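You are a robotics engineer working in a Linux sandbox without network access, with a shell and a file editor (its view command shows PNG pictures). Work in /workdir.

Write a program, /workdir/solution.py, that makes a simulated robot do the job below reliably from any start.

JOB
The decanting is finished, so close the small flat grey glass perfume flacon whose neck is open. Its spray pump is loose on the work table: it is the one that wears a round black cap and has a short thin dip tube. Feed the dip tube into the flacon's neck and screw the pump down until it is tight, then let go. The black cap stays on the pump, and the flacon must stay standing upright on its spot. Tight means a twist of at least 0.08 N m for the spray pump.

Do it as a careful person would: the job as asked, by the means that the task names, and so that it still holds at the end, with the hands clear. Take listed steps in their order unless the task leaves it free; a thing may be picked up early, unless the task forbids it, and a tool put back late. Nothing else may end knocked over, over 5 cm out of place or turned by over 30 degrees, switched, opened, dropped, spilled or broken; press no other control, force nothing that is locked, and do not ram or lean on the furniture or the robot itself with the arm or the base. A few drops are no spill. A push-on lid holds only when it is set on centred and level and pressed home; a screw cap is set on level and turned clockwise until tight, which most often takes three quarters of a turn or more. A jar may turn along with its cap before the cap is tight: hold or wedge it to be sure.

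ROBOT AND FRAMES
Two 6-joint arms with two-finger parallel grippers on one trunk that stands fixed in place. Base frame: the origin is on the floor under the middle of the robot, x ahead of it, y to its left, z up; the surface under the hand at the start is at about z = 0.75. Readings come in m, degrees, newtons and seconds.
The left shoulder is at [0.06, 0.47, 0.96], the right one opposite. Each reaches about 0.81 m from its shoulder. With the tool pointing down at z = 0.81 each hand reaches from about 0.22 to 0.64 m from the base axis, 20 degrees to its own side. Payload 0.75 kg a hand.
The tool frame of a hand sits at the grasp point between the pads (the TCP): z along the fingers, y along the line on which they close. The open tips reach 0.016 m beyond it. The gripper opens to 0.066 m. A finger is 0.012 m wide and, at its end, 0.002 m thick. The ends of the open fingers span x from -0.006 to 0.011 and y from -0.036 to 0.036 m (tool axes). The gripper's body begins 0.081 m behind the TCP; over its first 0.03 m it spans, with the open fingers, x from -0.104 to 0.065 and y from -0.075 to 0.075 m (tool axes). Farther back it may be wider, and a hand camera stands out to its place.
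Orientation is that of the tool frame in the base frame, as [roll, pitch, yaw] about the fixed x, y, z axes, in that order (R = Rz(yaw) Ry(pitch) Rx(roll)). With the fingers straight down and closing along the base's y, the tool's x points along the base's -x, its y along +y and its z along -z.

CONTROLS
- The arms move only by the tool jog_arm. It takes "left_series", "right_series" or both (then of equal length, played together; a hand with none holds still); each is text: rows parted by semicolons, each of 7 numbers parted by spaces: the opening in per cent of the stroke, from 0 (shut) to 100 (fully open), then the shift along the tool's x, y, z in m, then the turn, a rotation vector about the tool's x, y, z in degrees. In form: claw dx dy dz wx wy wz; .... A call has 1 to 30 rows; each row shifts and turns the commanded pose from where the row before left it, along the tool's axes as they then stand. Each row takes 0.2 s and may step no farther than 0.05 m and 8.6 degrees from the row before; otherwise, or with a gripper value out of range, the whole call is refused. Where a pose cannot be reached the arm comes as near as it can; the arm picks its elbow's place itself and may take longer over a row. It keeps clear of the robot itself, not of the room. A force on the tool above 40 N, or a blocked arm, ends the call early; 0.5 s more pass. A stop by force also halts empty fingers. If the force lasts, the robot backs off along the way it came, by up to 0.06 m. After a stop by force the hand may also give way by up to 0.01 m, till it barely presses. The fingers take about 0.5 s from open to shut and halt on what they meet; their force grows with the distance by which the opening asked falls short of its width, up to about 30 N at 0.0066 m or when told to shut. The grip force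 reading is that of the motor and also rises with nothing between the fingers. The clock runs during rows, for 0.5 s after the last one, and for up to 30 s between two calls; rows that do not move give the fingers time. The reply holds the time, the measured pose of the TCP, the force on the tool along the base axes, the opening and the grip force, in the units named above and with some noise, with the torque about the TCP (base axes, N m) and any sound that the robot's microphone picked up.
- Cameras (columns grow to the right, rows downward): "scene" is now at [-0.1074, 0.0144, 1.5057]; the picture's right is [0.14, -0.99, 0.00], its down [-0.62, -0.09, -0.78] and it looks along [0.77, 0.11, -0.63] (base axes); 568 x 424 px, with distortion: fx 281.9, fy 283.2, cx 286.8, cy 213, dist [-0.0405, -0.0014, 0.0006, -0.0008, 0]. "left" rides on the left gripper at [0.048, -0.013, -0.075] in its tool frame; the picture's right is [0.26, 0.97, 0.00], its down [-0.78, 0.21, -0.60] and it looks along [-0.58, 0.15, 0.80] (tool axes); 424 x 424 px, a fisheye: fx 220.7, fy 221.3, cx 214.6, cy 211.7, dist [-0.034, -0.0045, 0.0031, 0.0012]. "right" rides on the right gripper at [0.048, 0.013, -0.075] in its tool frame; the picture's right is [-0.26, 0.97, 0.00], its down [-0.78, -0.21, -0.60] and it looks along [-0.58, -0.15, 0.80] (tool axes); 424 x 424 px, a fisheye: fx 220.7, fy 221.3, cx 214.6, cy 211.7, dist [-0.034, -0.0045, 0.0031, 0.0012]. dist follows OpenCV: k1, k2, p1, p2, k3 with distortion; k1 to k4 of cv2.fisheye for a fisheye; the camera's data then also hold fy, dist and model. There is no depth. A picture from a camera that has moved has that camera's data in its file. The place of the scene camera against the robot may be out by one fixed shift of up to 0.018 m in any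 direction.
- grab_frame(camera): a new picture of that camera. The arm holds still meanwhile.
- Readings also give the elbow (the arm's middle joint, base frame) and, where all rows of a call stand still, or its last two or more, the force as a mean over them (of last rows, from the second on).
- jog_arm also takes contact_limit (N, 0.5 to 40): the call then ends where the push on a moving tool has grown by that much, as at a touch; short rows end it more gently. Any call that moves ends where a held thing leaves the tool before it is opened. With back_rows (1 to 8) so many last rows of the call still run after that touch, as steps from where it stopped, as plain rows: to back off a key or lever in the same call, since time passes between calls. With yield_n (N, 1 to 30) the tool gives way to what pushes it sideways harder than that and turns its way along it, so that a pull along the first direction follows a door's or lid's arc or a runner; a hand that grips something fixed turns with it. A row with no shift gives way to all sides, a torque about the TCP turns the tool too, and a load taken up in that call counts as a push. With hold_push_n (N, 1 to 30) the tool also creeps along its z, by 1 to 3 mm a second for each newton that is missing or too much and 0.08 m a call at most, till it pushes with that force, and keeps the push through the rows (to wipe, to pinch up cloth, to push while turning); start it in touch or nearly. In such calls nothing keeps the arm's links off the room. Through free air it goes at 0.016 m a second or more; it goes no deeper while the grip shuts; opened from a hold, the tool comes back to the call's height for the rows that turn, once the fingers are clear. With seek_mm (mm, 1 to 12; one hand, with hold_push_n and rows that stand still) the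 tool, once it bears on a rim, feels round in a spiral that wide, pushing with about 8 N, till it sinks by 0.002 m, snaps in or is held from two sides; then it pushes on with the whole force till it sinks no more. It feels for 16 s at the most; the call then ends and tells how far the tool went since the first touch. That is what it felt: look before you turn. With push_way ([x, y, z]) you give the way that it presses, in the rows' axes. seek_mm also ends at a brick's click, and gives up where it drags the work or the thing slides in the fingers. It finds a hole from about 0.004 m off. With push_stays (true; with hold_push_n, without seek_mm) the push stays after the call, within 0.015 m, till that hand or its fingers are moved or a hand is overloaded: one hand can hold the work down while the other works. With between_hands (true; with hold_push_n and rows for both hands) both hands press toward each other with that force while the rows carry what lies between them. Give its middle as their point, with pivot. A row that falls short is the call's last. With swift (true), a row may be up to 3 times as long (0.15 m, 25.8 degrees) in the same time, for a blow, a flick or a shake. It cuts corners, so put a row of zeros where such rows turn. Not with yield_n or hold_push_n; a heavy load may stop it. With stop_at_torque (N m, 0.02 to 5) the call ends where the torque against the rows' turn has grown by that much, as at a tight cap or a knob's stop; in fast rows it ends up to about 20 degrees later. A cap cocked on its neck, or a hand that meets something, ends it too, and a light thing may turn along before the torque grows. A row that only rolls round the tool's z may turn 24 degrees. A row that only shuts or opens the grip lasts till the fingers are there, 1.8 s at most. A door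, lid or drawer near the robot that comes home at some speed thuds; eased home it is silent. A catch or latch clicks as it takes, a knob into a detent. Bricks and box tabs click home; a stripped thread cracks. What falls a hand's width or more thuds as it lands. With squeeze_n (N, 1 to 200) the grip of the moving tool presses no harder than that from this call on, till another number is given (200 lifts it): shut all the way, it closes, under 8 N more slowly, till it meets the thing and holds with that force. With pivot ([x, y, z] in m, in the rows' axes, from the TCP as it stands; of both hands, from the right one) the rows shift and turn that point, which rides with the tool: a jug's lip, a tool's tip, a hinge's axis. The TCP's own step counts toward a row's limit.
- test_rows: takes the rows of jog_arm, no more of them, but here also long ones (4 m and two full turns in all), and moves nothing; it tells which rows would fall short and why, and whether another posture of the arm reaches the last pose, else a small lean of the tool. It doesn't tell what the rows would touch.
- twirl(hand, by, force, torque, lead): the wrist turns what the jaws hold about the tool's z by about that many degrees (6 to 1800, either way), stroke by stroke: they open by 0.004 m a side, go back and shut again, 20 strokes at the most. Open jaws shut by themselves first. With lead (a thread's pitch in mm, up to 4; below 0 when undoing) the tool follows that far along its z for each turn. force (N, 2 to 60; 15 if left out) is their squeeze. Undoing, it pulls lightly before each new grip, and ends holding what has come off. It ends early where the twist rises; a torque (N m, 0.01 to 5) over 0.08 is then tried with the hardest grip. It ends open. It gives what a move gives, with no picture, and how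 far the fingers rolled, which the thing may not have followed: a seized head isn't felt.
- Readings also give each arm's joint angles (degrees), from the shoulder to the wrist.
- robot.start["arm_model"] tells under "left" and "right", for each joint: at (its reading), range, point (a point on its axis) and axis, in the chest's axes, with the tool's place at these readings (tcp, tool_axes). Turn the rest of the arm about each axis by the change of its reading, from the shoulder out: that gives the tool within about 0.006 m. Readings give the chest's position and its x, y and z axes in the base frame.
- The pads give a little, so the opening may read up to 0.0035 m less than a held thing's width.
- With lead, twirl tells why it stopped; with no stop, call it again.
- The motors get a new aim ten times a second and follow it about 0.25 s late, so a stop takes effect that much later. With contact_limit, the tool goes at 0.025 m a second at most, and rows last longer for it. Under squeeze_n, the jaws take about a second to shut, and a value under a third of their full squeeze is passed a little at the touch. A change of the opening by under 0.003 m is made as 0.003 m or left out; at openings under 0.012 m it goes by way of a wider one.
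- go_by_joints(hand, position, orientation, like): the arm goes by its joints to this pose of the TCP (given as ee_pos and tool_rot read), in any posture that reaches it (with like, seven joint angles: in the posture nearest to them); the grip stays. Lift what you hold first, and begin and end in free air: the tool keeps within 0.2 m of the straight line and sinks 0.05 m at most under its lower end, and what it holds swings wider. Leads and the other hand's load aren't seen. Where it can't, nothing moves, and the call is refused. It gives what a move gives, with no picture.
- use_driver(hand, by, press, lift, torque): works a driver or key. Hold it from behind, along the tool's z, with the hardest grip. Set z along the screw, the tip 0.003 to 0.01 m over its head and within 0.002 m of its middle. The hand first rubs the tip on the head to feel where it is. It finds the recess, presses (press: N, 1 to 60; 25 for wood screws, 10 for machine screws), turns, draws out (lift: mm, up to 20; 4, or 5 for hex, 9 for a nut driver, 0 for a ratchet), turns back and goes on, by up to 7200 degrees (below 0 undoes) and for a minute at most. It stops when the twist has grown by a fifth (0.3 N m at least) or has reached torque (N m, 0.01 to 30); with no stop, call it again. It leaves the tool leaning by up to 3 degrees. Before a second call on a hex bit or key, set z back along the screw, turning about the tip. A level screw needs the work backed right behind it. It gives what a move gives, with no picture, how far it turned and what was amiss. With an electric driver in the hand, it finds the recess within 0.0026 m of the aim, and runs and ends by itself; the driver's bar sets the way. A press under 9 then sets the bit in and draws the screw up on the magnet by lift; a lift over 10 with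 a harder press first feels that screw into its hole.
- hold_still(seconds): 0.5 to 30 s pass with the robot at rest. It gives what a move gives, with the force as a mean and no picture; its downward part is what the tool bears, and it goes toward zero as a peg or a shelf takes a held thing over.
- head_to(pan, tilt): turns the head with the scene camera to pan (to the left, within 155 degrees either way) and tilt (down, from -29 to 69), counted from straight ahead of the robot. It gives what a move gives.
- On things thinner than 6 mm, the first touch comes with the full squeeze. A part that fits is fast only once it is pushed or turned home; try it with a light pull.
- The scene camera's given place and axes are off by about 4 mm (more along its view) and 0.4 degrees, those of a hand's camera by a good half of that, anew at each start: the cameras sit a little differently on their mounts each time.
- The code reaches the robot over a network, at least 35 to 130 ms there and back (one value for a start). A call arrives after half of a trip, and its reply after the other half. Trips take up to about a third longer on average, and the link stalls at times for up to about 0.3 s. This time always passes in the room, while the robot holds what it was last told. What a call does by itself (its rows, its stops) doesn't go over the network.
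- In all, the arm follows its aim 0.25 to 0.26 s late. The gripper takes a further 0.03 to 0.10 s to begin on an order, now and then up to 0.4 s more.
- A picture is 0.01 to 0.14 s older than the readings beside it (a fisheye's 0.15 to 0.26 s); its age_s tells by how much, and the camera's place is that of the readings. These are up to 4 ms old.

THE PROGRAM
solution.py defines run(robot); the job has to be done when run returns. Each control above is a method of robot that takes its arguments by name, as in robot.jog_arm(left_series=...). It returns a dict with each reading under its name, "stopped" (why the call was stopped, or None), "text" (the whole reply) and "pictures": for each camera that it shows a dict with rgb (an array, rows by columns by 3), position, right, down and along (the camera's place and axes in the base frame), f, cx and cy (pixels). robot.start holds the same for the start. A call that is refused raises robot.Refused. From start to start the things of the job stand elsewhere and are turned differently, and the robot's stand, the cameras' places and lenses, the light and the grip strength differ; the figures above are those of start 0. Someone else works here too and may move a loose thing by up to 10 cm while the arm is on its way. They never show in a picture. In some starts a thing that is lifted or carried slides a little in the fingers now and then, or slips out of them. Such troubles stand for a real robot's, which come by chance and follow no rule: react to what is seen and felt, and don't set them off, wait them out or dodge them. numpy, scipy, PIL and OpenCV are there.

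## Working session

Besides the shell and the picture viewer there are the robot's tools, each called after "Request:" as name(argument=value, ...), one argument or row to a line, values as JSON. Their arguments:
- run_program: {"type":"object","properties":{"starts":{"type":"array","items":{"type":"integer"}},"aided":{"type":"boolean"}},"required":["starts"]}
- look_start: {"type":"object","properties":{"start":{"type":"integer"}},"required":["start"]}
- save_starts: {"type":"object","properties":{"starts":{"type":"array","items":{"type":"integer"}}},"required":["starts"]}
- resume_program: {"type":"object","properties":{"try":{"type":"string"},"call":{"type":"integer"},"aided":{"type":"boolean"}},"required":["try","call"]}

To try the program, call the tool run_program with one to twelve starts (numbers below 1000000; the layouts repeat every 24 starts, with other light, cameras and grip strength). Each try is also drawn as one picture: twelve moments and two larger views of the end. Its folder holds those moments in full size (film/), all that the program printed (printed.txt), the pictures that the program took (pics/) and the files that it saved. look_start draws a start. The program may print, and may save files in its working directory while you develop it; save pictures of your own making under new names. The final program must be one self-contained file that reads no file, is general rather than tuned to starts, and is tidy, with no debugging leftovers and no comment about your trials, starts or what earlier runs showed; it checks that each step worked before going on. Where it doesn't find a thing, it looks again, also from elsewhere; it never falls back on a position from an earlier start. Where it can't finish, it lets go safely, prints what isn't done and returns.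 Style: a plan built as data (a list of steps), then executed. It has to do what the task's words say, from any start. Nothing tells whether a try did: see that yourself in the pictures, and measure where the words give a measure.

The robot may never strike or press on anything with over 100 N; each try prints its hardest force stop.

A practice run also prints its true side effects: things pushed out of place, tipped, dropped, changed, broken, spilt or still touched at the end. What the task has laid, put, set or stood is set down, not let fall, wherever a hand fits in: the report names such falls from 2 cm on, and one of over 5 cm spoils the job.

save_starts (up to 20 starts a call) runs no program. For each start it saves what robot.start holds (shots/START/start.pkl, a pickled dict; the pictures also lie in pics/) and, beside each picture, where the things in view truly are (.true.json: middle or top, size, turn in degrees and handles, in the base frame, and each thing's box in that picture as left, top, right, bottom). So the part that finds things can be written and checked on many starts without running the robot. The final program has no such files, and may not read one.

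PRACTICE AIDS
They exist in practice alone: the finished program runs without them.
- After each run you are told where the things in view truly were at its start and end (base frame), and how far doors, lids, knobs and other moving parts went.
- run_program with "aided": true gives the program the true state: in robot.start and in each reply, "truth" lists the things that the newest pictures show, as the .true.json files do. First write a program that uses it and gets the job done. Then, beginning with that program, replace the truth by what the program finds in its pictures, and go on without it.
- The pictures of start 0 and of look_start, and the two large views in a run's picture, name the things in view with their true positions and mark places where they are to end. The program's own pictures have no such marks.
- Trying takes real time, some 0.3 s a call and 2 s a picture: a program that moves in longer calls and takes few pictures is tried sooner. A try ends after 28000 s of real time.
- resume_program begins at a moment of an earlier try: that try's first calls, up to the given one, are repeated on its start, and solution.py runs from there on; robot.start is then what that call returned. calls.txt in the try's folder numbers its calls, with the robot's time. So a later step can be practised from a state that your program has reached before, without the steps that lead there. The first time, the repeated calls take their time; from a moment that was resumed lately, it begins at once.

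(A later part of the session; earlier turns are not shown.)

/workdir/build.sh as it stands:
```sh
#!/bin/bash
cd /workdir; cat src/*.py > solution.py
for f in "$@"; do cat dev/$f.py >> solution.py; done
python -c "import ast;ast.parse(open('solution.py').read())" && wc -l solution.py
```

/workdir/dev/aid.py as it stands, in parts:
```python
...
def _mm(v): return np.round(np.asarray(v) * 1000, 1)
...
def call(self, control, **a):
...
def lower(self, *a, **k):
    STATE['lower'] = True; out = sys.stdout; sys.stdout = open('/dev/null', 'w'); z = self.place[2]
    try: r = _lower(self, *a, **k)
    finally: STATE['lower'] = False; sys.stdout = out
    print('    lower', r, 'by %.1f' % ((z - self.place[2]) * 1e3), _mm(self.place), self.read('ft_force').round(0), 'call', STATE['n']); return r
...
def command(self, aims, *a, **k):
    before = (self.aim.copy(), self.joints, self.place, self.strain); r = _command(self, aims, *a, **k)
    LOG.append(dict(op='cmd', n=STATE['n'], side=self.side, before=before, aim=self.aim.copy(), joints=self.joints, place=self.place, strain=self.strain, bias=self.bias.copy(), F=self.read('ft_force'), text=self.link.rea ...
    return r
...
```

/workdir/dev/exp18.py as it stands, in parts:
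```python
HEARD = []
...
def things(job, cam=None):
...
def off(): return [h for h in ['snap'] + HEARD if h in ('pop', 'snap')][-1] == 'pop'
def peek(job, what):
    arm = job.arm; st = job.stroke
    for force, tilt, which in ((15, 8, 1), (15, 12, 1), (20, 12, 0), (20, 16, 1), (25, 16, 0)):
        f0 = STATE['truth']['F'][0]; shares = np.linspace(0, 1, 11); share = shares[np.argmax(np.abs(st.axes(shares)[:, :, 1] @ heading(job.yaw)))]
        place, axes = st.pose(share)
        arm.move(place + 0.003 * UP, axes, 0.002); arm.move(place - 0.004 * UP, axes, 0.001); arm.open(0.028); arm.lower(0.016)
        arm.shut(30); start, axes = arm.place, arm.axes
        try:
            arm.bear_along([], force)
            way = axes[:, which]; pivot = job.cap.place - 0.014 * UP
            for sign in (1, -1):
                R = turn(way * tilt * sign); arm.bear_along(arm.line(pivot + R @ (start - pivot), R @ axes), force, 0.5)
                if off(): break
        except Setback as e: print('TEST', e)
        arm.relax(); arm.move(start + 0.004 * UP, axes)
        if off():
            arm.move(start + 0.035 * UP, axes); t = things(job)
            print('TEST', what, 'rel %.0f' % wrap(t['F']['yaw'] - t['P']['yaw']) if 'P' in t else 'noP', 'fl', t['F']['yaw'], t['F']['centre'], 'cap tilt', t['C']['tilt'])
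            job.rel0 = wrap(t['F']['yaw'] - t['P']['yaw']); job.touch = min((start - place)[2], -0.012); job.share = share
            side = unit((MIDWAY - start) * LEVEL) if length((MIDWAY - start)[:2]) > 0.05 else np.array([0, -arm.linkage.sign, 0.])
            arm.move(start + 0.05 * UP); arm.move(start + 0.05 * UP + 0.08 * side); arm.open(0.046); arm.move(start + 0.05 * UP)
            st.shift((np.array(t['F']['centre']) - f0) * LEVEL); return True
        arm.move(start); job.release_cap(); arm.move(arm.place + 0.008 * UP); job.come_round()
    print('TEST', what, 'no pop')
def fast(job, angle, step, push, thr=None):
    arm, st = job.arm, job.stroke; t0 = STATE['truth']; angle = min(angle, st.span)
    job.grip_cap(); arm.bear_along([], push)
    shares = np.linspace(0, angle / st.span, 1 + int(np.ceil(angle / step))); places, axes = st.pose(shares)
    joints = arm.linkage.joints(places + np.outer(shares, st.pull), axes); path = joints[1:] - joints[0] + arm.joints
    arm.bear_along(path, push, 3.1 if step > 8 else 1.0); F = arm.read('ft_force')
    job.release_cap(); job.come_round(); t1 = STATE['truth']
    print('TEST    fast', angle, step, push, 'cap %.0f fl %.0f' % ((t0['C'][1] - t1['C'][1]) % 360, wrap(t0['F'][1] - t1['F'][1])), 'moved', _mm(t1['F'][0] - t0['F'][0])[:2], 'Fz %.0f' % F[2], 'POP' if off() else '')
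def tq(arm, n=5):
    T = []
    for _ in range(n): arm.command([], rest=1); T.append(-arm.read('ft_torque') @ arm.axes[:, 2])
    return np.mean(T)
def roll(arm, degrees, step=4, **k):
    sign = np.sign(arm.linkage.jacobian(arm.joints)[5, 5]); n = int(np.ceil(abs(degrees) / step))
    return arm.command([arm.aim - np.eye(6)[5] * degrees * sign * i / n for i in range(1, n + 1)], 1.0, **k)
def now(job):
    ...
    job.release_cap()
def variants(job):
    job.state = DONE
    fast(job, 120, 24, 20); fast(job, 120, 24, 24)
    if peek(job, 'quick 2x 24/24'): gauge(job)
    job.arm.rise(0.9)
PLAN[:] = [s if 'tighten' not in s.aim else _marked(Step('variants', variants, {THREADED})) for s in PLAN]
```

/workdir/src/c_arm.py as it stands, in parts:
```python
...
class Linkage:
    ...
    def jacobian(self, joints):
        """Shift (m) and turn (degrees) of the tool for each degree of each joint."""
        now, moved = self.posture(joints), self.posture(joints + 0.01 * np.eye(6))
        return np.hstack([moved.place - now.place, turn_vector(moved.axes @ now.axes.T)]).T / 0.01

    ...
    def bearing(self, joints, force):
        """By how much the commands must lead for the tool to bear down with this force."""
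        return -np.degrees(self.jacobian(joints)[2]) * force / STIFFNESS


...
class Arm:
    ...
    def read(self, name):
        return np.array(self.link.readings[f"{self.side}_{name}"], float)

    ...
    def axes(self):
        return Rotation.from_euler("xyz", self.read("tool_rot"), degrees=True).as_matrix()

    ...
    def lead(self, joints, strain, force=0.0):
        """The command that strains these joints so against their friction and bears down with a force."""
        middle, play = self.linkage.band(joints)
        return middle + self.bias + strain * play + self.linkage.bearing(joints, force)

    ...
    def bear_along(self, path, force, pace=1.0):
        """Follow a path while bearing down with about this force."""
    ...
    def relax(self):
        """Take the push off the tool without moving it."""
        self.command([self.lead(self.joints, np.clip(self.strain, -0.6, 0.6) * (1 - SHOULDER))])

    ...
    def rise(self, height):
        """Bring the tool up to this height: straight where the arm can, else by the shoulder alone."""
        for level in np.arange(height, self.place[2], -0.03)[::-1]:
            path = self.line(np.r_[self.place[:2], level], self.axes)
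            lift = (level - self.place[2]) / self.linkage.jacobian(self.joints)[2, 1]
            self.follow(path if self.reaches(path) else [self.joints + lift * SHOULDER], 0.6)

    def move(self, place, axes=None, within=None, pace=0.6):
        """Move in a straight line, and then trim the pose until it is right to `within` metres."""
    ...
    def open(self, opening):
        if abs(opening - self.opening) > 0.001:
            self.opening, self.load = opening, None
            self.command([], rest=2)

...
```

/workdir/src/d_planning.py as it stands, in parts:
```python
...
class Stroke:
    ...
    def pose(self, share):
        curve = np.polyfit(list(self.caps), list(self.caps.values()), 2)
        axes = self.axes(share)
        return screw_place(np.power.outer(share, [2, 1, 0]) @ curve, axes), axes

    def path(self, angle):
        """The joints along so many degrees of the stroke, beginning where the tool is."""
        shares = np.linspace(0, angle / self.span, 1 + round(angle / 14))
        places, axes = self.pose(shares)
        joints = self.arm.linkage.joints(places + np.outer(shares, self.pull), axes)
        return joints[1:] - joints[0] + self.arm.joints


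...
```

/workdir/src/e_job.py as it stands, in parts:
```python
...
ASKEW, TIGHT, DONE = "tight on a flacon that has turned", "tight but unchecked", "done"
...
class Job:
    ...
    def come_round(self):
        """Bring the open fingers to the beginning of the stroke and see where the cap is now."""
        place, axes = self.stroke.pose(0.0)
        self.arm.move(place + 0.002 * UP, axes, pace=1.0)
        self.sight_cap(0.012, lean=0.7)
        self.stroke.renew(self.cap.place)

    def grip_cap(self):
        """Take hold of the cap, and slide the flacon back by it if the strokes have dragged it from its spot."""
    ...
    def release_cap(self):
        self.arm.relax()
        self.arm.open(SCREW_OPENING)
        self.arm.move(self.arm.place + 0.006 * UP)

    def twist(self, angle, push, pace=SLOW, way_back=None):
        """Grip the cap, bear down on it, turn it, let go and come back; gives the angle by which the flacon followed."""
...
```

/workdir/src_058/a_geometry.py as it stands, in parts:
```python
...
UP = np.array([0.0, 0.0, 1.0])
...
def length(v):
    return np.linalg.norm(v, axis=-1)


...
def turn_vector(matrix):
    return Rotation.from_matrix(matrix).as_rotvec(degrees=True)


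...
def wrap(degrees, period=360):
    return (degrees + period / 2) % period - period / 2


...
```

Request:
run_program(
  starts=[69,70,72],
  aided=true,
)

```text
start 69: the program ran to its end; ended at 596 s after 570 calls; force stops 0; side effects: flacon grey overcap was pushed out of place; flacon grey overcap came off; picture: runs/066_start69/film.png
truly, at the start (base frame, m): small perfume flacon middle [0.333, -0.023, 0.776], turned -29.0 degrees; toner cap middle [0.601, -0.264, 0.918], turned 178.0 degrees; spray pump middle [0.451, 0.03, 0.76], turned -114.0 degrees; round flacon cap middle [0.474, 0.02, 0.76], turned -114.0 degrees; flacon cap middle [0.579, -0.179, 0.764], turned 93.0 degrees; toner bottle middle [0.601, -0.264, 0.835], turned 178.0 degrees; flacon cap middle [0.583, -0.071, 0.764], turned 84.0 degrees; sample cap middle [0.633, -0.239, 0.815], turned 90.0 degrees; sample cap middle [0.642, -0.261, 0.814], turned 90.0 degrees; test tube middle [0.596, 0.067, 0.832], turned 90.0 degrees; green perfume flacon middle [0.631, -0.176, 0.764], turned 93.0 degrees; white-capped sample tube middle [0.633, -0.239, 0.781], turned 90.0 degrees; dropper cap middle [0.646, -0.001, 0.806], turned 125.0 degrees; wide sample cap middle [0.658, -0.26, 0.813], turned 90.0 degrees; black perfume flacon middle [0.636, -0.077, 0.764], turned 84.0 degrees; test tube middle [0.598, 0.092, 0.832], turned 90.0 degrees
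truly, at the end (base frame, m): small perfume flacon middle [0.336, -0.019, 0.776], turned 171.0 degrees; grey flacon button middle [0.336, -0.019, 0.814], slid to -0.0 (shut 0.0, open 0.003); spray pump middle [0.336, -0.019, 0.784], turned -115.0 degrees; round flacon cap middle [0.399, 0.003, 0.761], turned -35.0 degrees; test tube middle [0.596, 0.067, 0.832], turned 90.0 degrees; flacon cap middle [0.583, -0.071, 0.764], turned 84.0 degrees; test tube middle [0.598, 0.092, 0.832], turned 90.0 degrees; test tube middle [0.6, 0.117, 0.832], turned 90.0 degrees; large storage basket middle [0.476, 0.482, 0.83], turned 89.0 degrees; test tube middle [0.602, 0.142, 0.832], turned 90.0 degrees; dropper cap middle [0.646, -0.001, 0.806], turned 125.0 degrees; flacon cap middle [0.579, -0.179, 0.764], turned 93.0 degrees; test tube rack middle [0.613, 0.104, 0.786], turned 86.0 degrees; test tube middle [0.603, 0.167, 0.832], turned 90.0 degrees; dropper bottle middle [0.646, -0.001, 0.785], turned 125.0 degrees; black perfume flacon middle [0.636, -0.077, 0.764], turned 84.0 degrees
truly, parts that move: grey flacon button slides from 0 (shut) to 3 (open) mm: -0 at the start, -0 to -0 on the way, -0 at the end
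done: the pump is tight on the flacon

start 70: the program ran to its end; ended at 632 s after 571 calls; force stops 0; side effects: flacon grey overcap was pushed out of place; flacon grey overcap came off; picture: runs/066_start70/film.png
truly, at the start (base frame, m): small perfume flacon middle [0.34, 0.069, 0.776], turned 49.0 degrees; test tube middle [0.603, 0.167, 0.832], turned 90.0 degrees; test tube middle [0.602, 0.142, 0.832], turned 90.0 degrees; square sample cap middle [0.632, 0.165, 0.838], turned 98.0 degrees; test tube middle [0.6, 0.117, 0.832], turned 90.0 degrees; square sample cap middle [0.631, 0.14, 0.842], turned 86.0 degrees; test tube middle [0.598, 0.092, 0.832], turned 90.0 degrees; slim glass vial middle [0.63, 0.346, 0.819], turned 88.0 degrees; test tube middle [0.596, 0.067, 0.832], turned 90.0 degrees; slim glass vial middle [0.631, 0.364, 0.819], turned 88.0 degrees; large storage basket middle [0.476, 0.482, 0.83], turned 89.0 degrees; spray pump middle [0.451, 0.03, 0.76], turned -114.0 degrees; round flacon cap middle [0.474, 0.02, 0.76], turned -114.0 degrees; white wiping cloth middle [0.475, 0.42, 0.754], its own corners [[0.538, 0.363, 0.754], [0.521, 0.492, 0.754], [0.412, 0.477, 0.754], [0.43, 0.348, 0.755]], 100% lying open; yellow-capped sample vial middle [0.631, 0.14, 0.798], turned 86.0 degrees; slim glass vial middle [0.633, 0.383, 0.819], turned 88.0 degrees
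truly, at the end (base frame, m): small perfume flacon middle [0.346, 0.077, 0.776], turned -98.0 degrees; grey flacon button middle [0.346, 0.077, 0.814], slid to -0.0 (shut 0.0, open 0.003); spray pump middle [0.346, 0.077, 0.783], turned -134.0 degrees; round flacon cap middle [0.446, -0.032, 0.764], turned -71.0 degrees; test tube middle [0.596, 0.067, 0.832], turned 90.0 degrees; test tube middle [0.598, 0.092, 0.832], turned 90.0 degrees; test tube rack middle [0.613, 0.104, 0.786], turned 86.0 degrees; flacon cap middle [0.583, -0.071, 0.764], turned 84.0 degrees; dropper cap middle [0.646, -0.001, 0.806], turned 125.0 degrees; dropper bottle middle [0.646, -0.001, 0.785], turned 125.0 degrees; lettered box lid middle [0.472, -0.504, 0.778], turned 91.0 degrees; toner cap middle [0.601, -0.264, 0.918], turned 178.0 degrees; black perfume flacon middle [0.636, -0.077, 0.764], turned 84.0 degrees; flat gift box middle [0.472, -0.504, 0.77], turned 91.0 degrees; flacon cap middle [0.579, -0.179, 0.764], turned 93.0 degrees; toner bottle middle [0.601, -0.264, 0.835], turned 178.0 degrees
truly, parts that move: grey flacon button slides from 0 (shut) to 3 (open) mm: -0 at the start, -0 to -0 on the way, -0 at the end
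done: the pump is tight on the flacon

start 72: the program ran to its end; ended at 699 s after 651 calls; force stops 0; side effects: flacon grey tipped; flacon grey was pushed out of place; flacon grey overcap was pushed out of place; flacon grey overcap came off; picture: runs/066_start72/film.png
truly, at the start (base frame, m): small perfume flacon middle [0.462, -0.038, 0.776], turned -108.0 degrees; round flacon cap middle [0.524, -0.03, 0.76], turned -114.0 degrees; test tube middle [0.653, 0.117, 0.832], turned 90.0 degrees; test tube middle [0.652, 0.092, 0.832], turned 90.0 degrees; test tube middle [0.65, 0.067, 0.832], turned 90.0 degrees; test tube middle [0.648, 0.042, 0.832], turned 90.0 degrees; test tube middle [0.646, 0.017, 0.832], turned 90.0 degrees; toner cap middle [0.651, -0.314, 0.918], turned 178.0 degrees; white wiping cloth middle [0.525, 0.37, 0.754], its own corners [[0.588, 0.313, 0.754], [0.571, 0.442, 0.754], [0.462, 0.427, 0.754], [0.48, 0.298, 0.755]], 100% lying open; large storage basket middle [0.526, 0.432, 0.83], turned 89.0 degrees; flacon cap middle [0.633, -0.121, 0.764], turned 84.0 degrees; test tube rack middle [0.663, 0.054, 0.786], turned 86.0 degrees; flacon cap middle [0.629, -0.229, 0.764], turned 93.0 degrees; toner bottle middle [0.651, -0.314, 0.835], turned 178.0 degrees; slim glass vial middle [0.68, 0.296, 0.819], turned 88.0 degrees; dropper cap middle [0.696, -0.051, 0.806], turned 125.0 degrees
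truly, at the end (base frame, m): small perfume flacon middle [0.432, -0.029, 0.761], turned 117.0 degrees; spray pump middle [0.425, -0.033, 0.761], turned 117.0 degrees; grey flacon button middle [0.398, -0.047, 0.761], slid to -0.0 (shut 0.0, open 0.003); round flacon cap middle [0.392, -0.012, 0.764], turned 119.0 degrees; test tube middle [0.646, 0.017, 0.832], turned 90.0 degrees; test tube middle [0.648, 0.042, 0.832], turned 90.0 degrees; test tube middle [0.65, 0.067, 0.832], turned 90.0 degrees; flacon cap middle [0.633, -0.121, 0.764], turned 84.0 degrees; test tube middle [0.652, 0.092, 0.832], turned 90.0 degrees; wide sample cap middle [0.677, 0.04, 0.82], turned 90.0 degrees; dropper cap middle [0.696, -0.051, 0.806], turned 125.0 degrees; test tube rack middle [0.663, 0.054, 0.786], turned 86.0 degrees; test tube middle [0.653, 0.117, 0.832], turned 90.0 degrees; dropper bottle middle [0.696, -0.051, 0.785], turned 125.0 degrees; dropper cap middle [0.716, -0.016, 0.804], turned 120.0 degrees; flacon cap middle [0.629, -0.229, 0.764], turned 93.0 degrees
truly, parts that move: grey flacon button slides from 0 (shut) to 3 (open) mm: -0 at the start, -0 to -0 on the way, -0 at the end
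done: the pump is tight on the flacon
```

```bash
cd /workdir; for s in 69 70 72; do echo == $s; grep -E "TEST|twist|TEXT|setback" runs/066_start$s/debug.txt | grep -v keys | cut -c1-290; done
```

```text
== 69
    twist followed 12 spun 12 turned 0 [150   9]
    twist followed 2 spun 13 turned 0 [150   9]
    twist followed 7 spun 20 turned 148 [150   9]
    twist followed 2 spun 23 turned 291 [138.7   9. ]
TEST    fast 120 24 20 cap 99 fl 51 moved [-3.  1.] Fz 11 
TEST    fast 120 24 24 cap 95 fl 57 moved [-1.  0.] Fz 10 
  [252] TEXT heard: pop
TEST quick 2x 24/24 rel -55 fl -160.0 [0.334, -0.017, 0.776] cap tilt 1
TEST gripped 0.0122 lean 1 +0(fl160) sank 0.3
TEST loosen -17@+0(fl159) -19@-1(fl158) -15@-3(fl157) -19@-6(fl156) -17@-10(fl155) -13@-19(fl154) -4@-29(fl154) -5@-40(fl154)
TEST running push 4 0 8 -5 -5 1 6 -7 -10 -39(fl154) sank 0.2 Fz 8
TEST running push 10 -1 0 -10 -9 2 3 -10 -3 -40(fl154) sank 0.4 Fz 12
TEST running push 18 11 2 -12 -9 1 8 -7 -10 -40(fl154) sank 0.6 Fz 21
TEST tighten 13@-32(fl155) 14@-28(fl157) 6@-26(fl159) 11@-24(fl161) 14@-23(fl164) 8@-23(fl167) 11@-23(fl170) 9@-23(fl173) 7@-21(fl174) 10@-21(fl177) 10@-20(fl179) 11@-21(fl-178) 7@-20(fl-176) 9@-19(fl-174) 9@-19(fl-171) sank 0.4
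== 70
    twist followed -1 spun -1 turned 0 [150   9]
    twist followed 2 spun 1 turned 0 [150   9]
    twist followed 2 spun 3 turned 148 [150   9]
    twist followed 5 spun 7 turned 297 [133.3   9. ]
TEST    fast 120 24 20 cap 105 fl 59 moved [-2.  1.] Fz 8 
TEST    fast 120 24 24 cap 118 fl 71 moved [-4.  0.] Fz 12 
  [256] TEXT heard: pop
TEST quick 2x 24/24 rel 36 fl -90.0 [0.343, 0.073, 0.776] cap tilt 2
TEST gripped 0.0122 lean 1 -1(fl91) sank 0.1
TEST loosen -9@+0(fl90) -8@-1(fl90) -12@-1(fl89) -19@-1(fl87) -19@-1(fl82) -17@-1(fl72) -21@-1(fl63) -15@-1(fl53)
TEST running push 4 12 12 -11 -13 11 10 -10 -10 -1(fl52) sank 0.5 Fz 9
TEST running push 10 12 14 -18 -17 14 12 -16 -18 -1(fl51) sank 0.3 Fz 15
TEST running push 18 16 17 -16 -17 16 18 -15 -17 -1(fl51) sank 0.2 Fz 18
TEST tighten 22@-1(fl54) 17@-1(fl60) 13@-1(fl62) 18@-1(fl66) 18@+0(fl69) 18@-1(fl72) 18@+0(fl75) 20@-1(fl78) 19@-1(fl81) 17@-1(fl84) 18@+0(fl86) 14@+0(fl89) 17@+0(fl92) 18@+0(fl95) 9@+0(fl98) sank 0.3
== 72
  [35] TEXT stopped in row 6 (right hand): the held thing left the tool; the commanded pose is now the measured one
setback: the right arm was stopped: stopped in row 6 (right hand): the held thing left the tool; the commanded pose is now the measured one
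    twist followed 7 spun 7 turned 0 [120   9]
    twist followed 7 spun 14 turned 0 [120   9]
    twist followed 7 spun 21 turned 113 [120   9]
    twist followed 17 spun 38 turned 226 [120   9]
    twist followed 13 spun 51 turned 329 [101.   9.]
TEST    fast 120 24 20 cap 107 fl 51 moved [-2. -1.] Fz 13 
TEST    fast 120 24 24 cap 116 fl 62 moved [-1.  3.] Fz 19 
  [335] TEXT heard: pop
TEST quick 2x 24/24 rel 56 fl 92.0 [0.462, -0.036, 0.776] cap tilt 1
  [340] TEXT heard: thud
TEST gripped 0.0122 lean 19 +0(fl-91) sank 0.3
TEST loosen 1@-1(fl-91) -12@-1(fl-92) -14@-1(fl-93) -15@+0(fl-95) -9@-1(fl-96) -16@-1(fl-97) -13@+0(fl-99) -15@-1(fl-100)
TEST running push 4 12 -0 -1 -11 16 7 0 -9 -2(fl-107) sank 0.2 Fz 7
TEST running push 10 12 24 -3 -6 23 27 -2 -2 -2(fl-106) sank 0.4 Fz 12
TEST running push 18 21 19 13 13 27 20 11 -4 -2(fl-104) sank 0.6 Fz 19
TEST tighten 23@-2(fl-101) 24@-1(fl-100) 27@-2(fl-99) 25@-2(fl-98) 26@-2(fl-97) 18@-2(fl-96) 32@-1(fl-96) 17@-2(fl-95) 24@-2(fl-95) 19@-1(fl-95) 17@-2(fl-95) 26@-2(fl-94) 19@-2(fl-95) 20@-2(fl-94) 11@-2(fl-97) sank -2.2
  [646] TEXT stopped in row 2 (right hand): the held thing left the tool; the commanded pose is now the measured one
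```

```bash
cd /workdir; python - <<'EOF'
s=open('dev/exp18.py').read()
a=s.index('def fast(job'); b=s.index('def tq(arm')
s=s[:a]+'''def fast(job, angle, step, push, thr=None):
    arm, st = job.arm, job.stroke; t0 = STATE['truth']; angle = min(angle, st.span)
    job.grip_cap(); arm.bear_along([], push); F0 = arm.read('ft_force'); T0 = arm.read('ft_torque')[2]
    shares = np.linspace(0, angle / st.span, 1 + int(np.ceil(angle / step))); places, axes = st.pose(shares)
    joints = arm.linkage.joints(places + np.outer(shares, st.pull), axes); path = np.array([arm.joints, *(joints[1:] - joints[0] + arm.joints)])
    speed = np.gradient(path, axis=0)
    loaded, moving = np.sign(arm.linkage.bearing(path[0], push)), np.clip(np.abs(speed) / 0.15 - 0.5, 0, 1)
    strains = moving * np.sign(speed) + (1 - moving) * loaded
    a0 = arm.axes; tt = STATE['time']
    stopped = arm.command([arm.lead(*pair, push) for pair in zip(path, strains)], 3.1, swift=True, **({'stop_at_torque': thr} if thr else {}))
    F = arm.read('ft_force'); got = length(turn_vector(arm.axes @ a0.T)); tt = STATE['time'] - tt
    job.release_cap(); job.come_round(); t1 = STATE['truth']
    print('TEST    fast', angle, step, push, 'thr', thr, (stopped or '---')[:50], 'hand %.0f in %.1f s cap %.0f fl %.0f' % (got, tt, (t0['C'][1] - t1['C'][1]) % 360, wrap(t0['F'][1] - t1['F'][1])), 'moved', _mm(t1['F'][0] - t0['F'][0])[:2], 'F', F0.round(), F.round(), 'T0 %.2f' % T0, 'POP' if off() else '')
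    return stopped
'''+s[b:]
a=s.index('def variants(job)'); b=s.index('PLAN[:]')
s=s[:a]+'''def variants(job):
    job.state = DONE
    print('TEST lean %.0f span %d' % (np.degrees(np.arccos(-job.arm.axes[2, 2])), job.stroke.span))
    for _ in range(2): fast(job, 120, 24, 28)
    for thr in (0.08, 0.10, 0.12, 0.14): fast(job, 72, 24, 28, thr)
    peek(job, 'strong')
    job.arm.rise(0.9)
'''+s[b:]
open('dev/exp19.py','w').write(s)
EOF
./build.sh aid exp19
```

```text
1963 solution.py
```

Request:
run_program(
  starts=[68,69,70,71,73],
  aided=true,
)

```text
start 68: the program ran to its end; ended at 552 s after 397 calls; force stops 0; side effects: flacon grey overcap was pushed out of place; flacon grey overcap came off; picture: runs/067_start68/film.png
truly, at the start (base frame, m): small perfume flacon middle [0.494, -0.136, 0.776], turned -18.0 degrees; toner cap middle [0.601, -0.314, 0.918], turned 178.0 degrees; toner bottle middle [0.601, -0.314, 0.835], turned 178.0 degrees; round flacon cap middle [0.474, -0.03, 0.76], turned -114.0 degrees; test tube middle [0.6, 0.067, 0.832], turned 90.0 degrees; test tube middle [0.602, 0.092, 0.832], turned 90.0 degrees; test tube middle [0.598, 0.042, 0.832], turned 90.0 degrees; test tube middle [0.603, 0.117, 0.832], turned 90.0 degrees; test tube middle [0.596, 0.017, 0.832], turned 90.0 degrees; sample cap middle [0.633, -0.289, 0.815], turned 90.0 degrees; flacon cap middle [0.579, -0.229, 0.764], turned 93.0 degrees; square sample cap middle [0.632, 0.115, 0.838], turned 98.0 degrees; wide sample cap middle [0.627, 0.04, 0.82], turned 90.0 degrees; white-capped sample tube middle [0.633, -0.289, 0.781], turned 90.0 degrees; test tube rack middle [0.613, 0.054, 0.786], turned 86.0 degrees; yellow-capped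 sample tube middle [0.642, -0.311, 0.781], turned 90.0 degrees
truly, at the end (base frame, m): small perfume flacon middle [0.493, -0.133, 0.776], turned -167.0 degrees; grey flacon button middle [0.493, -0.133, 0.814], slid to -0.0 (shut 0.0, open 0.003); spray pump middle [0.493, -0.133, 0.783], turned 101.0 degrees; flacon cap middle [0.583, -0.121, 0.764], turned 84.0 degrees; round flacon cap middle [0.478, -0.244, 0.761], turned 12.0 degrees; flacon cap middle [0.579, -0.229, 0.764], turned 93.0 degrees; dropper cap middle [0.646, -0.051, 0.806], turned 125.0 degrees; test tube middle [0.596, 0.017, 0.832], turned 90.0 degrees; black perfume flacon middle [0.636, -0.127, 0.764], turned 84.0 degrees; toner cap middle [0.601, -0.314, 0.918], turned 178.0 degrees; dropper bottle middle [0.646, -0.051, 0.785], turned 125.0 degrees; green perfume flacon middle [0.631, -0.226, 0.764], turned 93.0 degrees; test tube middle [0.598, 0.042, 0.832], turned 90.0 degrees; toner bottle middle [0.601, -0.314, 0.835], turned 178.0 degrees; sample cap middle [0.633, -0.289, 0.815], turned 90.0 degrees; dropper cap middle [0.666, -0.016, 0.804], turned 120.0 degrees
truly, parts that move: silver button slides from 0 (shut) to 3 (open) mm: -0 at the start, -0 to -0 on the way, -0 at the end; grey flacon button slides from 0 (shut) to 3 (open) mm: -0 at the start, -0 to -0 on the way, -0 at the end
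done: the pump is tight on the flacon

start 69: the program ran to its end; ended at 464 s after 344 calls; force stops 0; side effects: flacon grey overcap was pushed out of place; flacon grey overcap came off; picture: runs/067_start69/film.png
truly, at the start (base frame, m): small perfume flacon middle [0.333, -0.023, 0.776], turned -29.0 degrees; toner cap middle [0.601, -0.264, 0.918], turned 178.0 degrees; spray pump middle [0.451, 0.03, 0.76], turned -114.0 degrees; round flacon cap middle [0.474, 0.02, 0.76], turned -114.0 degrees; flacon cap middle [0.579, -0.179, 0.764], turned 93.0 degrees; toner bottle middle [0.601, -0.264, 0.835], turned 178.0 degrees; flacon cap middle [0.583, -0.071, 0.764], turned 84.0 degrees; sample cap middle [0.633, -0.239, 0.815], turned 90.0 degrees; sample cap middle [0.642, -0.261, 0.814], turned 90.0 degrees; test tube middle [0.596, 0.067, 0.832], turned 90.0 degrees; green perfume flacon middle [0.631, -0.176, 0.764], turned 93.0 degrees; white-capped sample tube middle [0.633, -0.239, 0.781], turned 90.0 degrees; dropper cap middle [0.646, -0.001, 0.806], turned 125.0 degrees; wide sample cap middle [0.658, -0.26, 0.813], turned 90.0 degrees; black perfume flacon middle [0.636, -0.077, 0.764], turned 84.0 degrees; test tube middle [0.598, 0.092, 0.832], turned 90.0 degrees
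truly, at the end (base frame, m): small perfume flacon middle [0.35, -0.022, 0.776], turned -2.0 degrees; grey flacon button middle [0.35, -0.022, 0.814], slid to -0.0 (shut 0.0, open 0.003); spray pump middle [0.35, -0.022, 0.783], turned 53.0 degrees; round flacon cap middle [0.343, -0.128, 0.761], turned -11.0 degrees; test tube middle [0.596, 0.067, 0.832], turned 90.0 degrees; flacon cap middle [0.583, -0.071, 0.764], turned 84.0 degrees; test tube middle [0.598, 0.092, 0.832], turned 90.0 degrees; test tube middle [0.6, 0.117, 0.832], turned 90.0 degrees; test tube middle [0.602, 0.142, 0.832], turned 90.0 degrees; dropper cap middle [0.646, -0.001, 0.806], turned 125.0 degrees; large storage basket middle [0.476, 0.482, 0.83], turned 89.0 degrees; flacon cap middle [0.579, -0.179, 0.764], turned 93.0 degrees; test tube rack middle [0.613, 0.104, 0.786], turned 86.0 degrees; test tube middle [0.603, 0.167, 0.832], turned 90.0 degrees; dropper bottle middle [0.646, -0.001, 0.785], turned 125.0 degrees; black perfume flacon middle [0.636, -0.077, 0.764], turned 84.0 degrees
truly, parts that move: grey flacon button slides from 0 (shut) to 3 (open) mm: -0 at the start, -0 to -0 on the way, -0 at the end
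done: the pump is tight on the flacon

start 70: the program ran to its end; ended at 530 s after 379 calls; force stops 0; side effects: flacon grey overcap was pushed out of place; flacon grey overcap came off; picture: runs/067_start70/film.png
truly, at the start (base frame, m): small perfume flacon middle [0.34, 0.069, 0.776], turned 49.0 degrees; test tube middle [0.603, 0.167, 0.832], turned 90.0 degrees; test tube middle [0.602, 0.142, 0.832], turned 90.0 degrees; square sample cap middle [0.632, 0.165, 0.838], turned 98.0 degrees; test tube middle [0.6, 0.117, 0.832], turned 90.0 degrees; square sample cap middle [0.631, 0.14, 0.842], turned 86.0 degrees; test tube middle [0.598, 0.092, 0.832], turned 90.0 degrees; slim glass vial middle [0.63, 0.346, 0.819], turned 88.0 degrees; test tube middle [0.596, 0.067, 0.832], turned 90.0 degrees; slim glass vial middle [0.631, 0.364, 0.819], turned 88.0 degrees; large storage basket middle [0.476, 0.482, 0.83], turned 89.0 degrees; spray pump middle [0.451, 0.03, 0.76], turned -114.0 degrees; round flacon cap middle [0.474, 0.02, 0.76], turned -114.0 degrees; white wiping cloth middle [0.475, 0.42, 0.754], its own corners [[0.538, 0.363, 0.754], [0.521, 0.492, 0.754], [0.412, 0.477, 0.754], [0.43, 0.348, 0.755]], 100% lying open; yellow-capped sample vial middle [0.631, 0.14, 0.798], turned 86.0 degrees; slim glass vial middle [0.633, 0.383, 0.819], turned 88.0 degrees
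truly, at the end (base frame, m): small perfume flacon middle [0.338, 0.068, 0.776], turned 169.0 degrees; grey flacon button middle [0.338, 0.069, 0.814], slid to -0.0 (shut 0.0, open 0.003); spray pump middle [0.338, 0.068, 0.784], turned 131.0 degrees; round flacon cap middle [0.313, -0.111, 0.764], turned 31.0 degrees; test tube middle [0.596, 0.067, 0.832], turned 90.0 degrees; test tube middle [0.598, 0.092, 0.832], turned 90.0 degrees; test tube middle [0.6, 0.117, 0.832], turned 90.0 degrees; test tube middle [0.602, 0.142, 0.832], turned 90.0 degrees; test tube middle [0.603, 0.167, 0.832], turned 90.0 degrees; test tube rack middle [0.613, 0.104, 0.786], turned 86.0 degrees; flacon cap middle [0.583, -0.071, 0.764], turned 84.0 degrees; dropper cap middle [0.646, -0.001, 0.806], turned 125.0 degrees; dropper bottle middle [0.646, -0.001, 0.785], turned 125.0 degrees; dropper cap middle [0.666, 0.034, 0.804], turned 120.0 degrees; lettered box lid middle [0.472, -0.504, 0.778], turned 91.0 degrees; toner cap middle [0.601, -0.264, 0.918], turned 178.0 degrees
truly, parts that move: grey flacon button slides from 0 (shut) to 3 (open) mm: -0 at the start, -0 to -0 on the way, -0 at the end
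done: the pump is tight on the flacon

start 71: the program ran to its end; ended at 680 s after 465 calls; force stops 0; side effects: none; picture: runs/067_start71/film.png
truly, at the start (base frame, m): small perfume flacon middle [0.512, 0.004, 0.776], turned -107.0 degrees; toner cap middle [0.601, -0.214, 0.918], turned 178.0 degrees; round flacon cap middle [0.474, 0.07, 0.76], turned -114.0 degrees; test tube middle [0.598, 0.142, 0.832], turned 90.0 degrees; test tube middle [0.596, 0.117, 0.832], turned 90.0 degrees; test tube middle [0.6, 0.167, 0.832], turned 90.0 degrees; test tube middle [0.602, 0.192, 0.832], turned 90.0 degrees; test tube middle [0.603, 0.217, 0.832], turned 90.0 degrees; toner bottle middle [0.601, -0.214, 0.835], turned 178.0 degrees; flacon cap middle [0.579, -0.129, 0.764], turned 93.0 degrees; square sample cap middle [0.632, 0.215, 0.838], turned 98.0 degrees; sample cap middle [0.633, -0.189, 0.815], turned 90.0 degrees; test tube rack middle [0.613, 0.154, 0.786], turned 86.0 degrees; flacon cap middle [0.583, -0.021, 0.764], turned 84.0 degrees; sample cap middle [0.642, -0.211, 0.814], turned 90.0 degrees; dropper cap middle [0.646, 0.049, 0.806], turned 125.0 degrees
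truly, at the end (base frame, m): small perfume flacon middle [0.504, 0.014, 0.776], turned 159.0 degrees; round flacon cap middle [0.504, 0.014, 0.809], turned 54.0 degrees; test tube middle [0.596, 0.117, 0.832], turned 90.0 degrees; flacon cap middle [0.583, -0.021, 0.764], turned 84.0 degrees; dropper cap middle [0.646, 0.049, 0.806], turned 125.0 degrees; test tube middle [0.598, 0.142, 0.832], turned 90.0 degrees; test tube middle [0.6, 0.167, 0.832], turned 90.0 degrees; dropper bottle middle [0.646, 0.049, 0.785], turned 125.0 degrees; dropper cap middle [0.666, 0.084, 0.804], turned 120.0 degrees; black perfume flacon middle [0.636, -0.027, 0.764], turned 84.0 degrees; test tube middle [0.602, 0.192, 0.832], turned 90.0 degrees; test tube rack middle [0.613, 0.154, 0.786], turned 86.0 degrees; flacon cap middle [0.579, -0.129, 0.764], turned 93.0 degrees; dropper bottle middle [0.666, 0.084, 0.783], turned 120.0 degrees; test tube middle [0.603, 0.217, 0.832], turned 90.0 degrees; green perfume flacon middle [0.631, -0.126, 0.764], turned 93.0 degrees
done: the pump is tight on the flacon

start 73: the program ran to its end; ended at 539 s after 385 calls; force stops 0; side effects: flacon grey overcap was pushed out of place; flacon grey overcap came off; picture: runs/067_start73/film.png
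truly, at the start (base frame, m): small perfume flacon middle [0.37, -0.11, 0.776], turned -68.0 degrees; round flacon cap middle [0.474, 0.02, 0.76], turned -114.0 degrees; toner cap middle [0.601, -0.264, 0.918], turned 178.0 degrees; test tube middle [0.598, 0.092, 0.832], turned 90.0 degrees; test tube middle [0.6, 0.117, 0.832], turned 90.0 degrees; test tube middle [0.596, 0.067, 0.832], turned 90.0 degrees; test tube middle [0.602, 0.142, 0.832], turned 90.0 degrees; test tube middle [0.603, 0.167, 0.832], turned 90.0 degrees; square sample cap middle [0.632, 0.165, 0.838], turned 98.0 degrees; test tube rack middle [0.613, 0.104, 0.786], turned 86.0 degrees; toner bottle middle [0.601, -0.264, 0.835], turned 178.0 degrees; dropper cap middle [0.647, 0.0, 0.806], turned 125.0 degrees; flacon cap middle [0.583, -0.071, 0.764], turned 84.0 degrees; dropper cap middle [0.666, 0.035, 0.804], turned 120.0 degrees; flacon cap middle [0.579, -0.179, 0.764], turned 93.0 degrees; dropper bottle middle [0.647, 0.0, 0.785], turned 125.0 degrees
truly, at the end (base frame, m): small perfume flacon middle [0.365, -0.111, 0.776], turned 117.0 degrees; grey flacon button middle [0.365, -0.111, 0.814], slid to -0.0 (shut 0.0, open 0.003); spray pump middle [0.365, -0.111, 0.783], turned -12.0 degrees; round flacon cap middle [0.329, -0.056, 0.761], turned -24.0 degrees; flacon cap middle [0.583, -0.071, 0.764], turned 84.0 degrees; flacon cap middle [0.579, -0.179, 0.764], turned 93.0 degrees; toner bottle middle [0.601, -0.264, 0.835], turned 178.0 degrees; test tube middle [0.596, 0.067, 0.832], turned 90.0 degrees; sample cap middle [0.633, -0.239, 0.815], turned 90.0 degrees; large storage basket middle [0.476, 0.482, 0.83], turned 89.0 degrees; dropper cap middle [0.647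, 0.0, 0.806], turned 125.0 degrees; black perfume flacon middle [0.636, -0.077, 0.764], turned 84.0 degrees; green perfume flacon middle [0.631, -0.176, 0.764], turned 93.0 degrees; test tube middle [0.598, 0.092, 0.832], turned 90.0 degrees; white-capped sample tube middle [0.633, -0.239, 0.781], turned 90.0 degrees; dropper bottle middle [0.647, 0.0, 0.785], turned 125.0 degrees
truly, parts that move: silver button slides from 0 (shut) to 3 (open) mm: -0 at the start, -0 to -0 on the way, -0 at the end; grey flacon button slides from 0 (shut) to 3 (open) mm: -0 at the start, -0 to -0 on the way, -0 at the end
done: the pump is tight on the flacon
```

```bash
cd /workdir; for s in 68 69 70 71 73; do echo == $s; grep -E "TEST|TEXT heard|setback" runs/067_start$s/debug.txt | grep -v keys | sed 's/stopped in //; s/: the torque grew[a-z ]*//'| cut -c1-200; done
```

```text
== 68
setback: the cap is not to be seen on the flacon
TEST lean 23 span 120
TEST    fast 120 24 28 thr None --- hand 120 in 2.4 s cap 116 fl 49 moved [-6. -2.] F [ 6.  4. 22.] [-15. -13.  21.] T0 -0.16 
TEST    fast 120 24 28 thr None --- hand 120 in 2.4 s cap 98 fl 53 moved [7. 6.] F [16. 10. 22.] [-14. -14.  20.] T0 0.11 
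TEST    fast 72 24 28 thr 0.08 row 5 (right hand)42 in 1.8 s cap 36 fl 7 moved [-5. -3.] F [ 9.  6. 22.] [-8. -7.  0.] T0 -0.23 
TEST    fast 72 24 28 thr 0.1 row 5 (right hand)46 in 2.0 s cap 35 fl 7 moved [4. 0.] F [11.  6. 20.] [-4. -4. -0.] T0 -0.15 
TEST    fast 72 24 28 thr 0.12 row 4 (right hand)40 in 1.8 s cap 24 fl 3 moved [-6. -3.] F [ 6.  3. 19.] [-8. -6. -0.] T0 -0.20 
TEST    fast 72 24 28 thr 0.14 row 5 (right hand)45 in 1.9 s cap 34 fl 10 moved [6. 2.] F [14.  8. 20.] [-5. -5. -0.] T0 -0.27 
  [387] TEXT heard: pop
TEST strong rel 92 fl -167.0 [0.493, -0.133, 0.776] cap tilt 3
  [394] TEXT heard: thud
== 69
TEST lean 1 span 150
TEST    fast 120 24 28 thr None --- hand 120 in 1.9 s cap 108 fl 63 moved [ 6. -3.] F [ 4.  9. 19.] [-3. -2. 25.] T0 0.00 
TEST    fast 120 24 28 thr None --- hand 120 in 1.9 s cap 119 fl 82 moved [0. 5.] F [ 8. 12. 21.] [ -5. -11.  19.] T0 0.03 
TEST    fast 72 24 28 thr 0.08 --- hand 71 in 1.5 s cap 72 fl 44 moved [ 4. -1.] F [ 5.  9. 21.] [-4. -6. 21.] T0 -0.02 
TEST    fast 72 24 28 thr 0.1 --- hand 72 in 1.9 s cap 61 fl 27 moved [ 0. -2.] F [ 6. 10. 20.] [ -8. -14.  23.] T0 -0.04 
TEST    fast 72 24 28 thr 0.12 --- hand 71 in 1.6 s cap 63 fl 48 moved [1. 3.] F [ 6. 12. 21.] [ -9. -13.  24.] T0 -0.04 
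TEST    fast 72 24 28 thr 0.14 --- hand 71 in 1.6 s cap 59 fl 46 moved [10.  0.] F [ 7. 13. 21.] [-1. -6. 24.] T0 -0.04 
  [334] TEXT heard: pop
TEST strong rel -55 fl -2.0 [0.35, -0.022, 0.776] cap tilt 1
== 70
TEST lean 1 span 150
  [257] TEXT heard: pop
  [259] TEXT heard: snap
TEST    fast 120 24 28 thr None --- hand 119 in 2.0 s cap 115 fl 5 moved [-2.  0.] F [ 2. -3. 20.] [ 10. -12.  11.] T0 0.03 
TEST    fast 120 24 28 thr None --- hand 119 in 2.1 s cap 105 fl 77 moved [-13.  -3.] F [-6.  6. 20.] [-3. -0. 14.] T0 0.00 
TEST    fast 72 24 28 thr 0.08 --- hand 72 in 1.6 s cap 71 fl 44 moved [15.  3.] F [ 4. -6. 20.] [-2.  3. 17.] T0 -0.04 
TEST    fast 72 24 28 thr 0.1 --- hand 72 in 2.0 s cap 62 fl 26 moved [-6.  2.] F [ 0. -3. 20.] [-4.  2. 22.] T0 -0.01 
TEST    fast 72 24 28 thr 0.12 --- hand 72 in 2.4 s cap 61 fl 38 moved [-4.  4.] F [ 6. -9. 20.] [-10.   8.  22.] T0 -0.02 
TEST    fast 72 24 28 thr 0.14 --- hand 71 in 2.0 s cap 56 fl 29 moved [-2.  3.] F [ 2. -1. 19.] [-2. -0. 23.] T0 -0.01 
  [367] TEXT heard: pop
TEST strong rel 38 fl 169.0 [0.338, 0.068, 0.776] cap tilt 6
== 71
TEST lean 36 span 70
TEST    fast 70 24 28 thr None --- hand 71 in 2.2 s cap 61 fl 5 moved [-3.  3.] F [-4.  6. 22.] [-12.  11.  22.] T0 -0.38 
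TEST    fast 70 24 28 thr None --- hand 71 in 2.2 s cap 60 fl 15 moved [-2.  2.] F [ 14. -20.  22.] [-16.  14.  24.] T0 -0.22 
TEST    fast 70 24 28 thr 0.08 --- hand 71 in 3.0 s cap 60 fl 4 moved [ 5. -4.] F [ 14. -20.  22.] [-17.  13.  25.] T0 -0.24 
TEST    fast 70 24 28 thr 0.1 --- hand 70 in 3.3 s cap 60 fl 3 moved [-3.  4.] F [ 16. -19.  22.] [-19.  13.  25.] T0 -0.29 
TEST    fast 70 24 28 thr 0.12 --- hand 71 in 2.6 s cap 60 fl 7 moved [ 3. -6.] F [ 2. -1. 22.] [-17.  14.  25.] T0 -0.37 
TEST    fast 70 24 28 thr 0.14 --- hand 71 in 2.6 s cap 56 fl 8 moved [-3.  2.] F [  9. -10.  22.] [-17.  14.  23.] T0 -0.38 
TEST strong no pop
== 73
setback: the tube is not in line with the neck
TEST lean 4 span 150
TEST    fast 120 24 28 thr None --- hand 120 in 2.1 s cap 98 fl 61 moved [  0. -18.] F [ 7. 10. 24.] [12. 10. 14.] T0 -0.14 
TEST    fast 120 24 28 thr None --- hand 119 in 2.0 s cap 94 fl 44 moved [-7. 18.] F [ 9. 10. 24.] [ 0. -4. 27.] T0 -0.11 
TEST    fast 72 24 28 thr 0.08 --- hand 72 in 1.6 s cap 50 fl 20 moved [2. 1.] F [ 8. 11. 23.] [-10. -14.  26.] T0 -0.13 
TEST    fast 72 24 28 thr 0.1 --- hand 72 in 2.0 s cap 49 fl 10 moved [-1. -2.] F [ 9. 12. 23.] [-1. -4. 24.] T0 -0.16 
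TEST    fast 72 24 28 thr 0.12 --- hand 72 in 2.0 s cap 61 fl 16 moved [-2. -2.] F [11. 14. 22.] [ -5. -11.  25.] T0 -0.17 
TEST    fast 72 24 28 thr 0.14 --- hand 72 in 1.7 s cap 46 fl 16 moved [-1.  0.] F [11. 14. 22.] [-10. -15.  21.] T0 -0.12 
  [373] TEXT heard: pop
TEST strong rel 129 fl 117.0 [0.365, -0.111, 0.776] cap tilt 2
```

```bash
cd /workdir; python - <<'EOF'
s=open('dev/exp19.py').read()
a=s.index("        arm.relax(); arm.move(start + 0.004 * UP, axes)"); b=s.index("        arm.move(start); job.release_cap(); arm.move(arm.place + 0.008 * UP); job.come_round()\n    print('TEST', what, 'no pop')")
s=s[:a]+'''        arm.relax(); arm.move(start + 0.004 * UP, axes)
        if 'pop' in HEARD:
            arm.move(start + 0.013 * UP, axes); t = things(job)
            if t['C']['centre'][2] - t['F']['centre'][2] > 0.037:
                if 'P' not in t: arm.move(start + 0.018 * UP, axes); t = things(job)
                print('TEST', what, 'rel %.0f' % wrap(t['F']['yaw'] - t['P']['yaw']) if 'P' in t else 'noP', 'fl', t['F']['yaw'], t['F']['centre'], 'cap', t['C']['centre'], t['C']['tilt'])
                arm.move(start + 0.007 * UP, axes); arm.lower(0.010); job.release_cap(); arm.move(arm.place + 0.008 * UP); job.come_round()
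                for f in (15, 22, 30):
                    if not off(): break
                    job.grip_cap(); arm.bear_along([], f); job.release_cap(); job.come_round()
                print('TEST   back', HEARD, STATE['truth']['C'][0][2]); return True
'''+s[b:]
s=s.replace("    for force, tilt, which in ((15, 8, 1)","    for force, tilt, which in ((15, 8, 1)").replace("        f0 = STATE['truth']['F'][0]; shares","        HEARD[:] = ['snap']; shares")
s=s.replace("    stopped = arm.command([arm.lead(*pair, push) for pair in zip(path, strains)], 3.1, swift=True,","    stopped = arm.command([arm.lead(*pair, push) for pair in zip(path, strains)], 3.1 if step < 30 else 9, swift=True,")
a=s.index('def variants(job)'); b=s.index('PLAN[:]')
s=s[:a]+'''def variants(job):
    job.state = DONE
    print('TEST lean %.0f span %d' % (np.degrees(np.arccos(-job.arm.axes[2, 2])), job.stroke.span))
    job.twist(100, 12); peek(job, 'slow')
    for step in (8, 14, 24, 24): fast(job, 120, step, 18); peek(job, 'step %d' % step)
    arm = job.arm
    for _ in range(2):
        job.grip_cap(); arm.bear_along([], 18); claw = '0 0 0 0 0 0 '; t = STATE['time']; a0 = arm.aim.copy()
        try: job.link.call('jog_arm', **{arm.side + '_series': ';'.join([claw + '48'] * 2 + [claw + '0'])}, swift=True); arm.aim = arm.aim - np.eye(6)[5] * 96 * np.sign(arm.linkage.jacobian(arm.joints)[5, 5]); print('TEST roll 48 ok', STATE['time'] - t, (arm.aim - arm.joints).round(1))
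        except Setback as e: print('TEST', e); job.release_cap(); job.come_round(); break
        job.release_cap(); job.come_round()
    else: peek(job, 'roll 48')
    job.arm.rise(0.9)
'''+s[b:]
open('dev/exp20.py','w').write(s)
EOF
./build.sh aid exp20
```

```text
1972 solution.py
```

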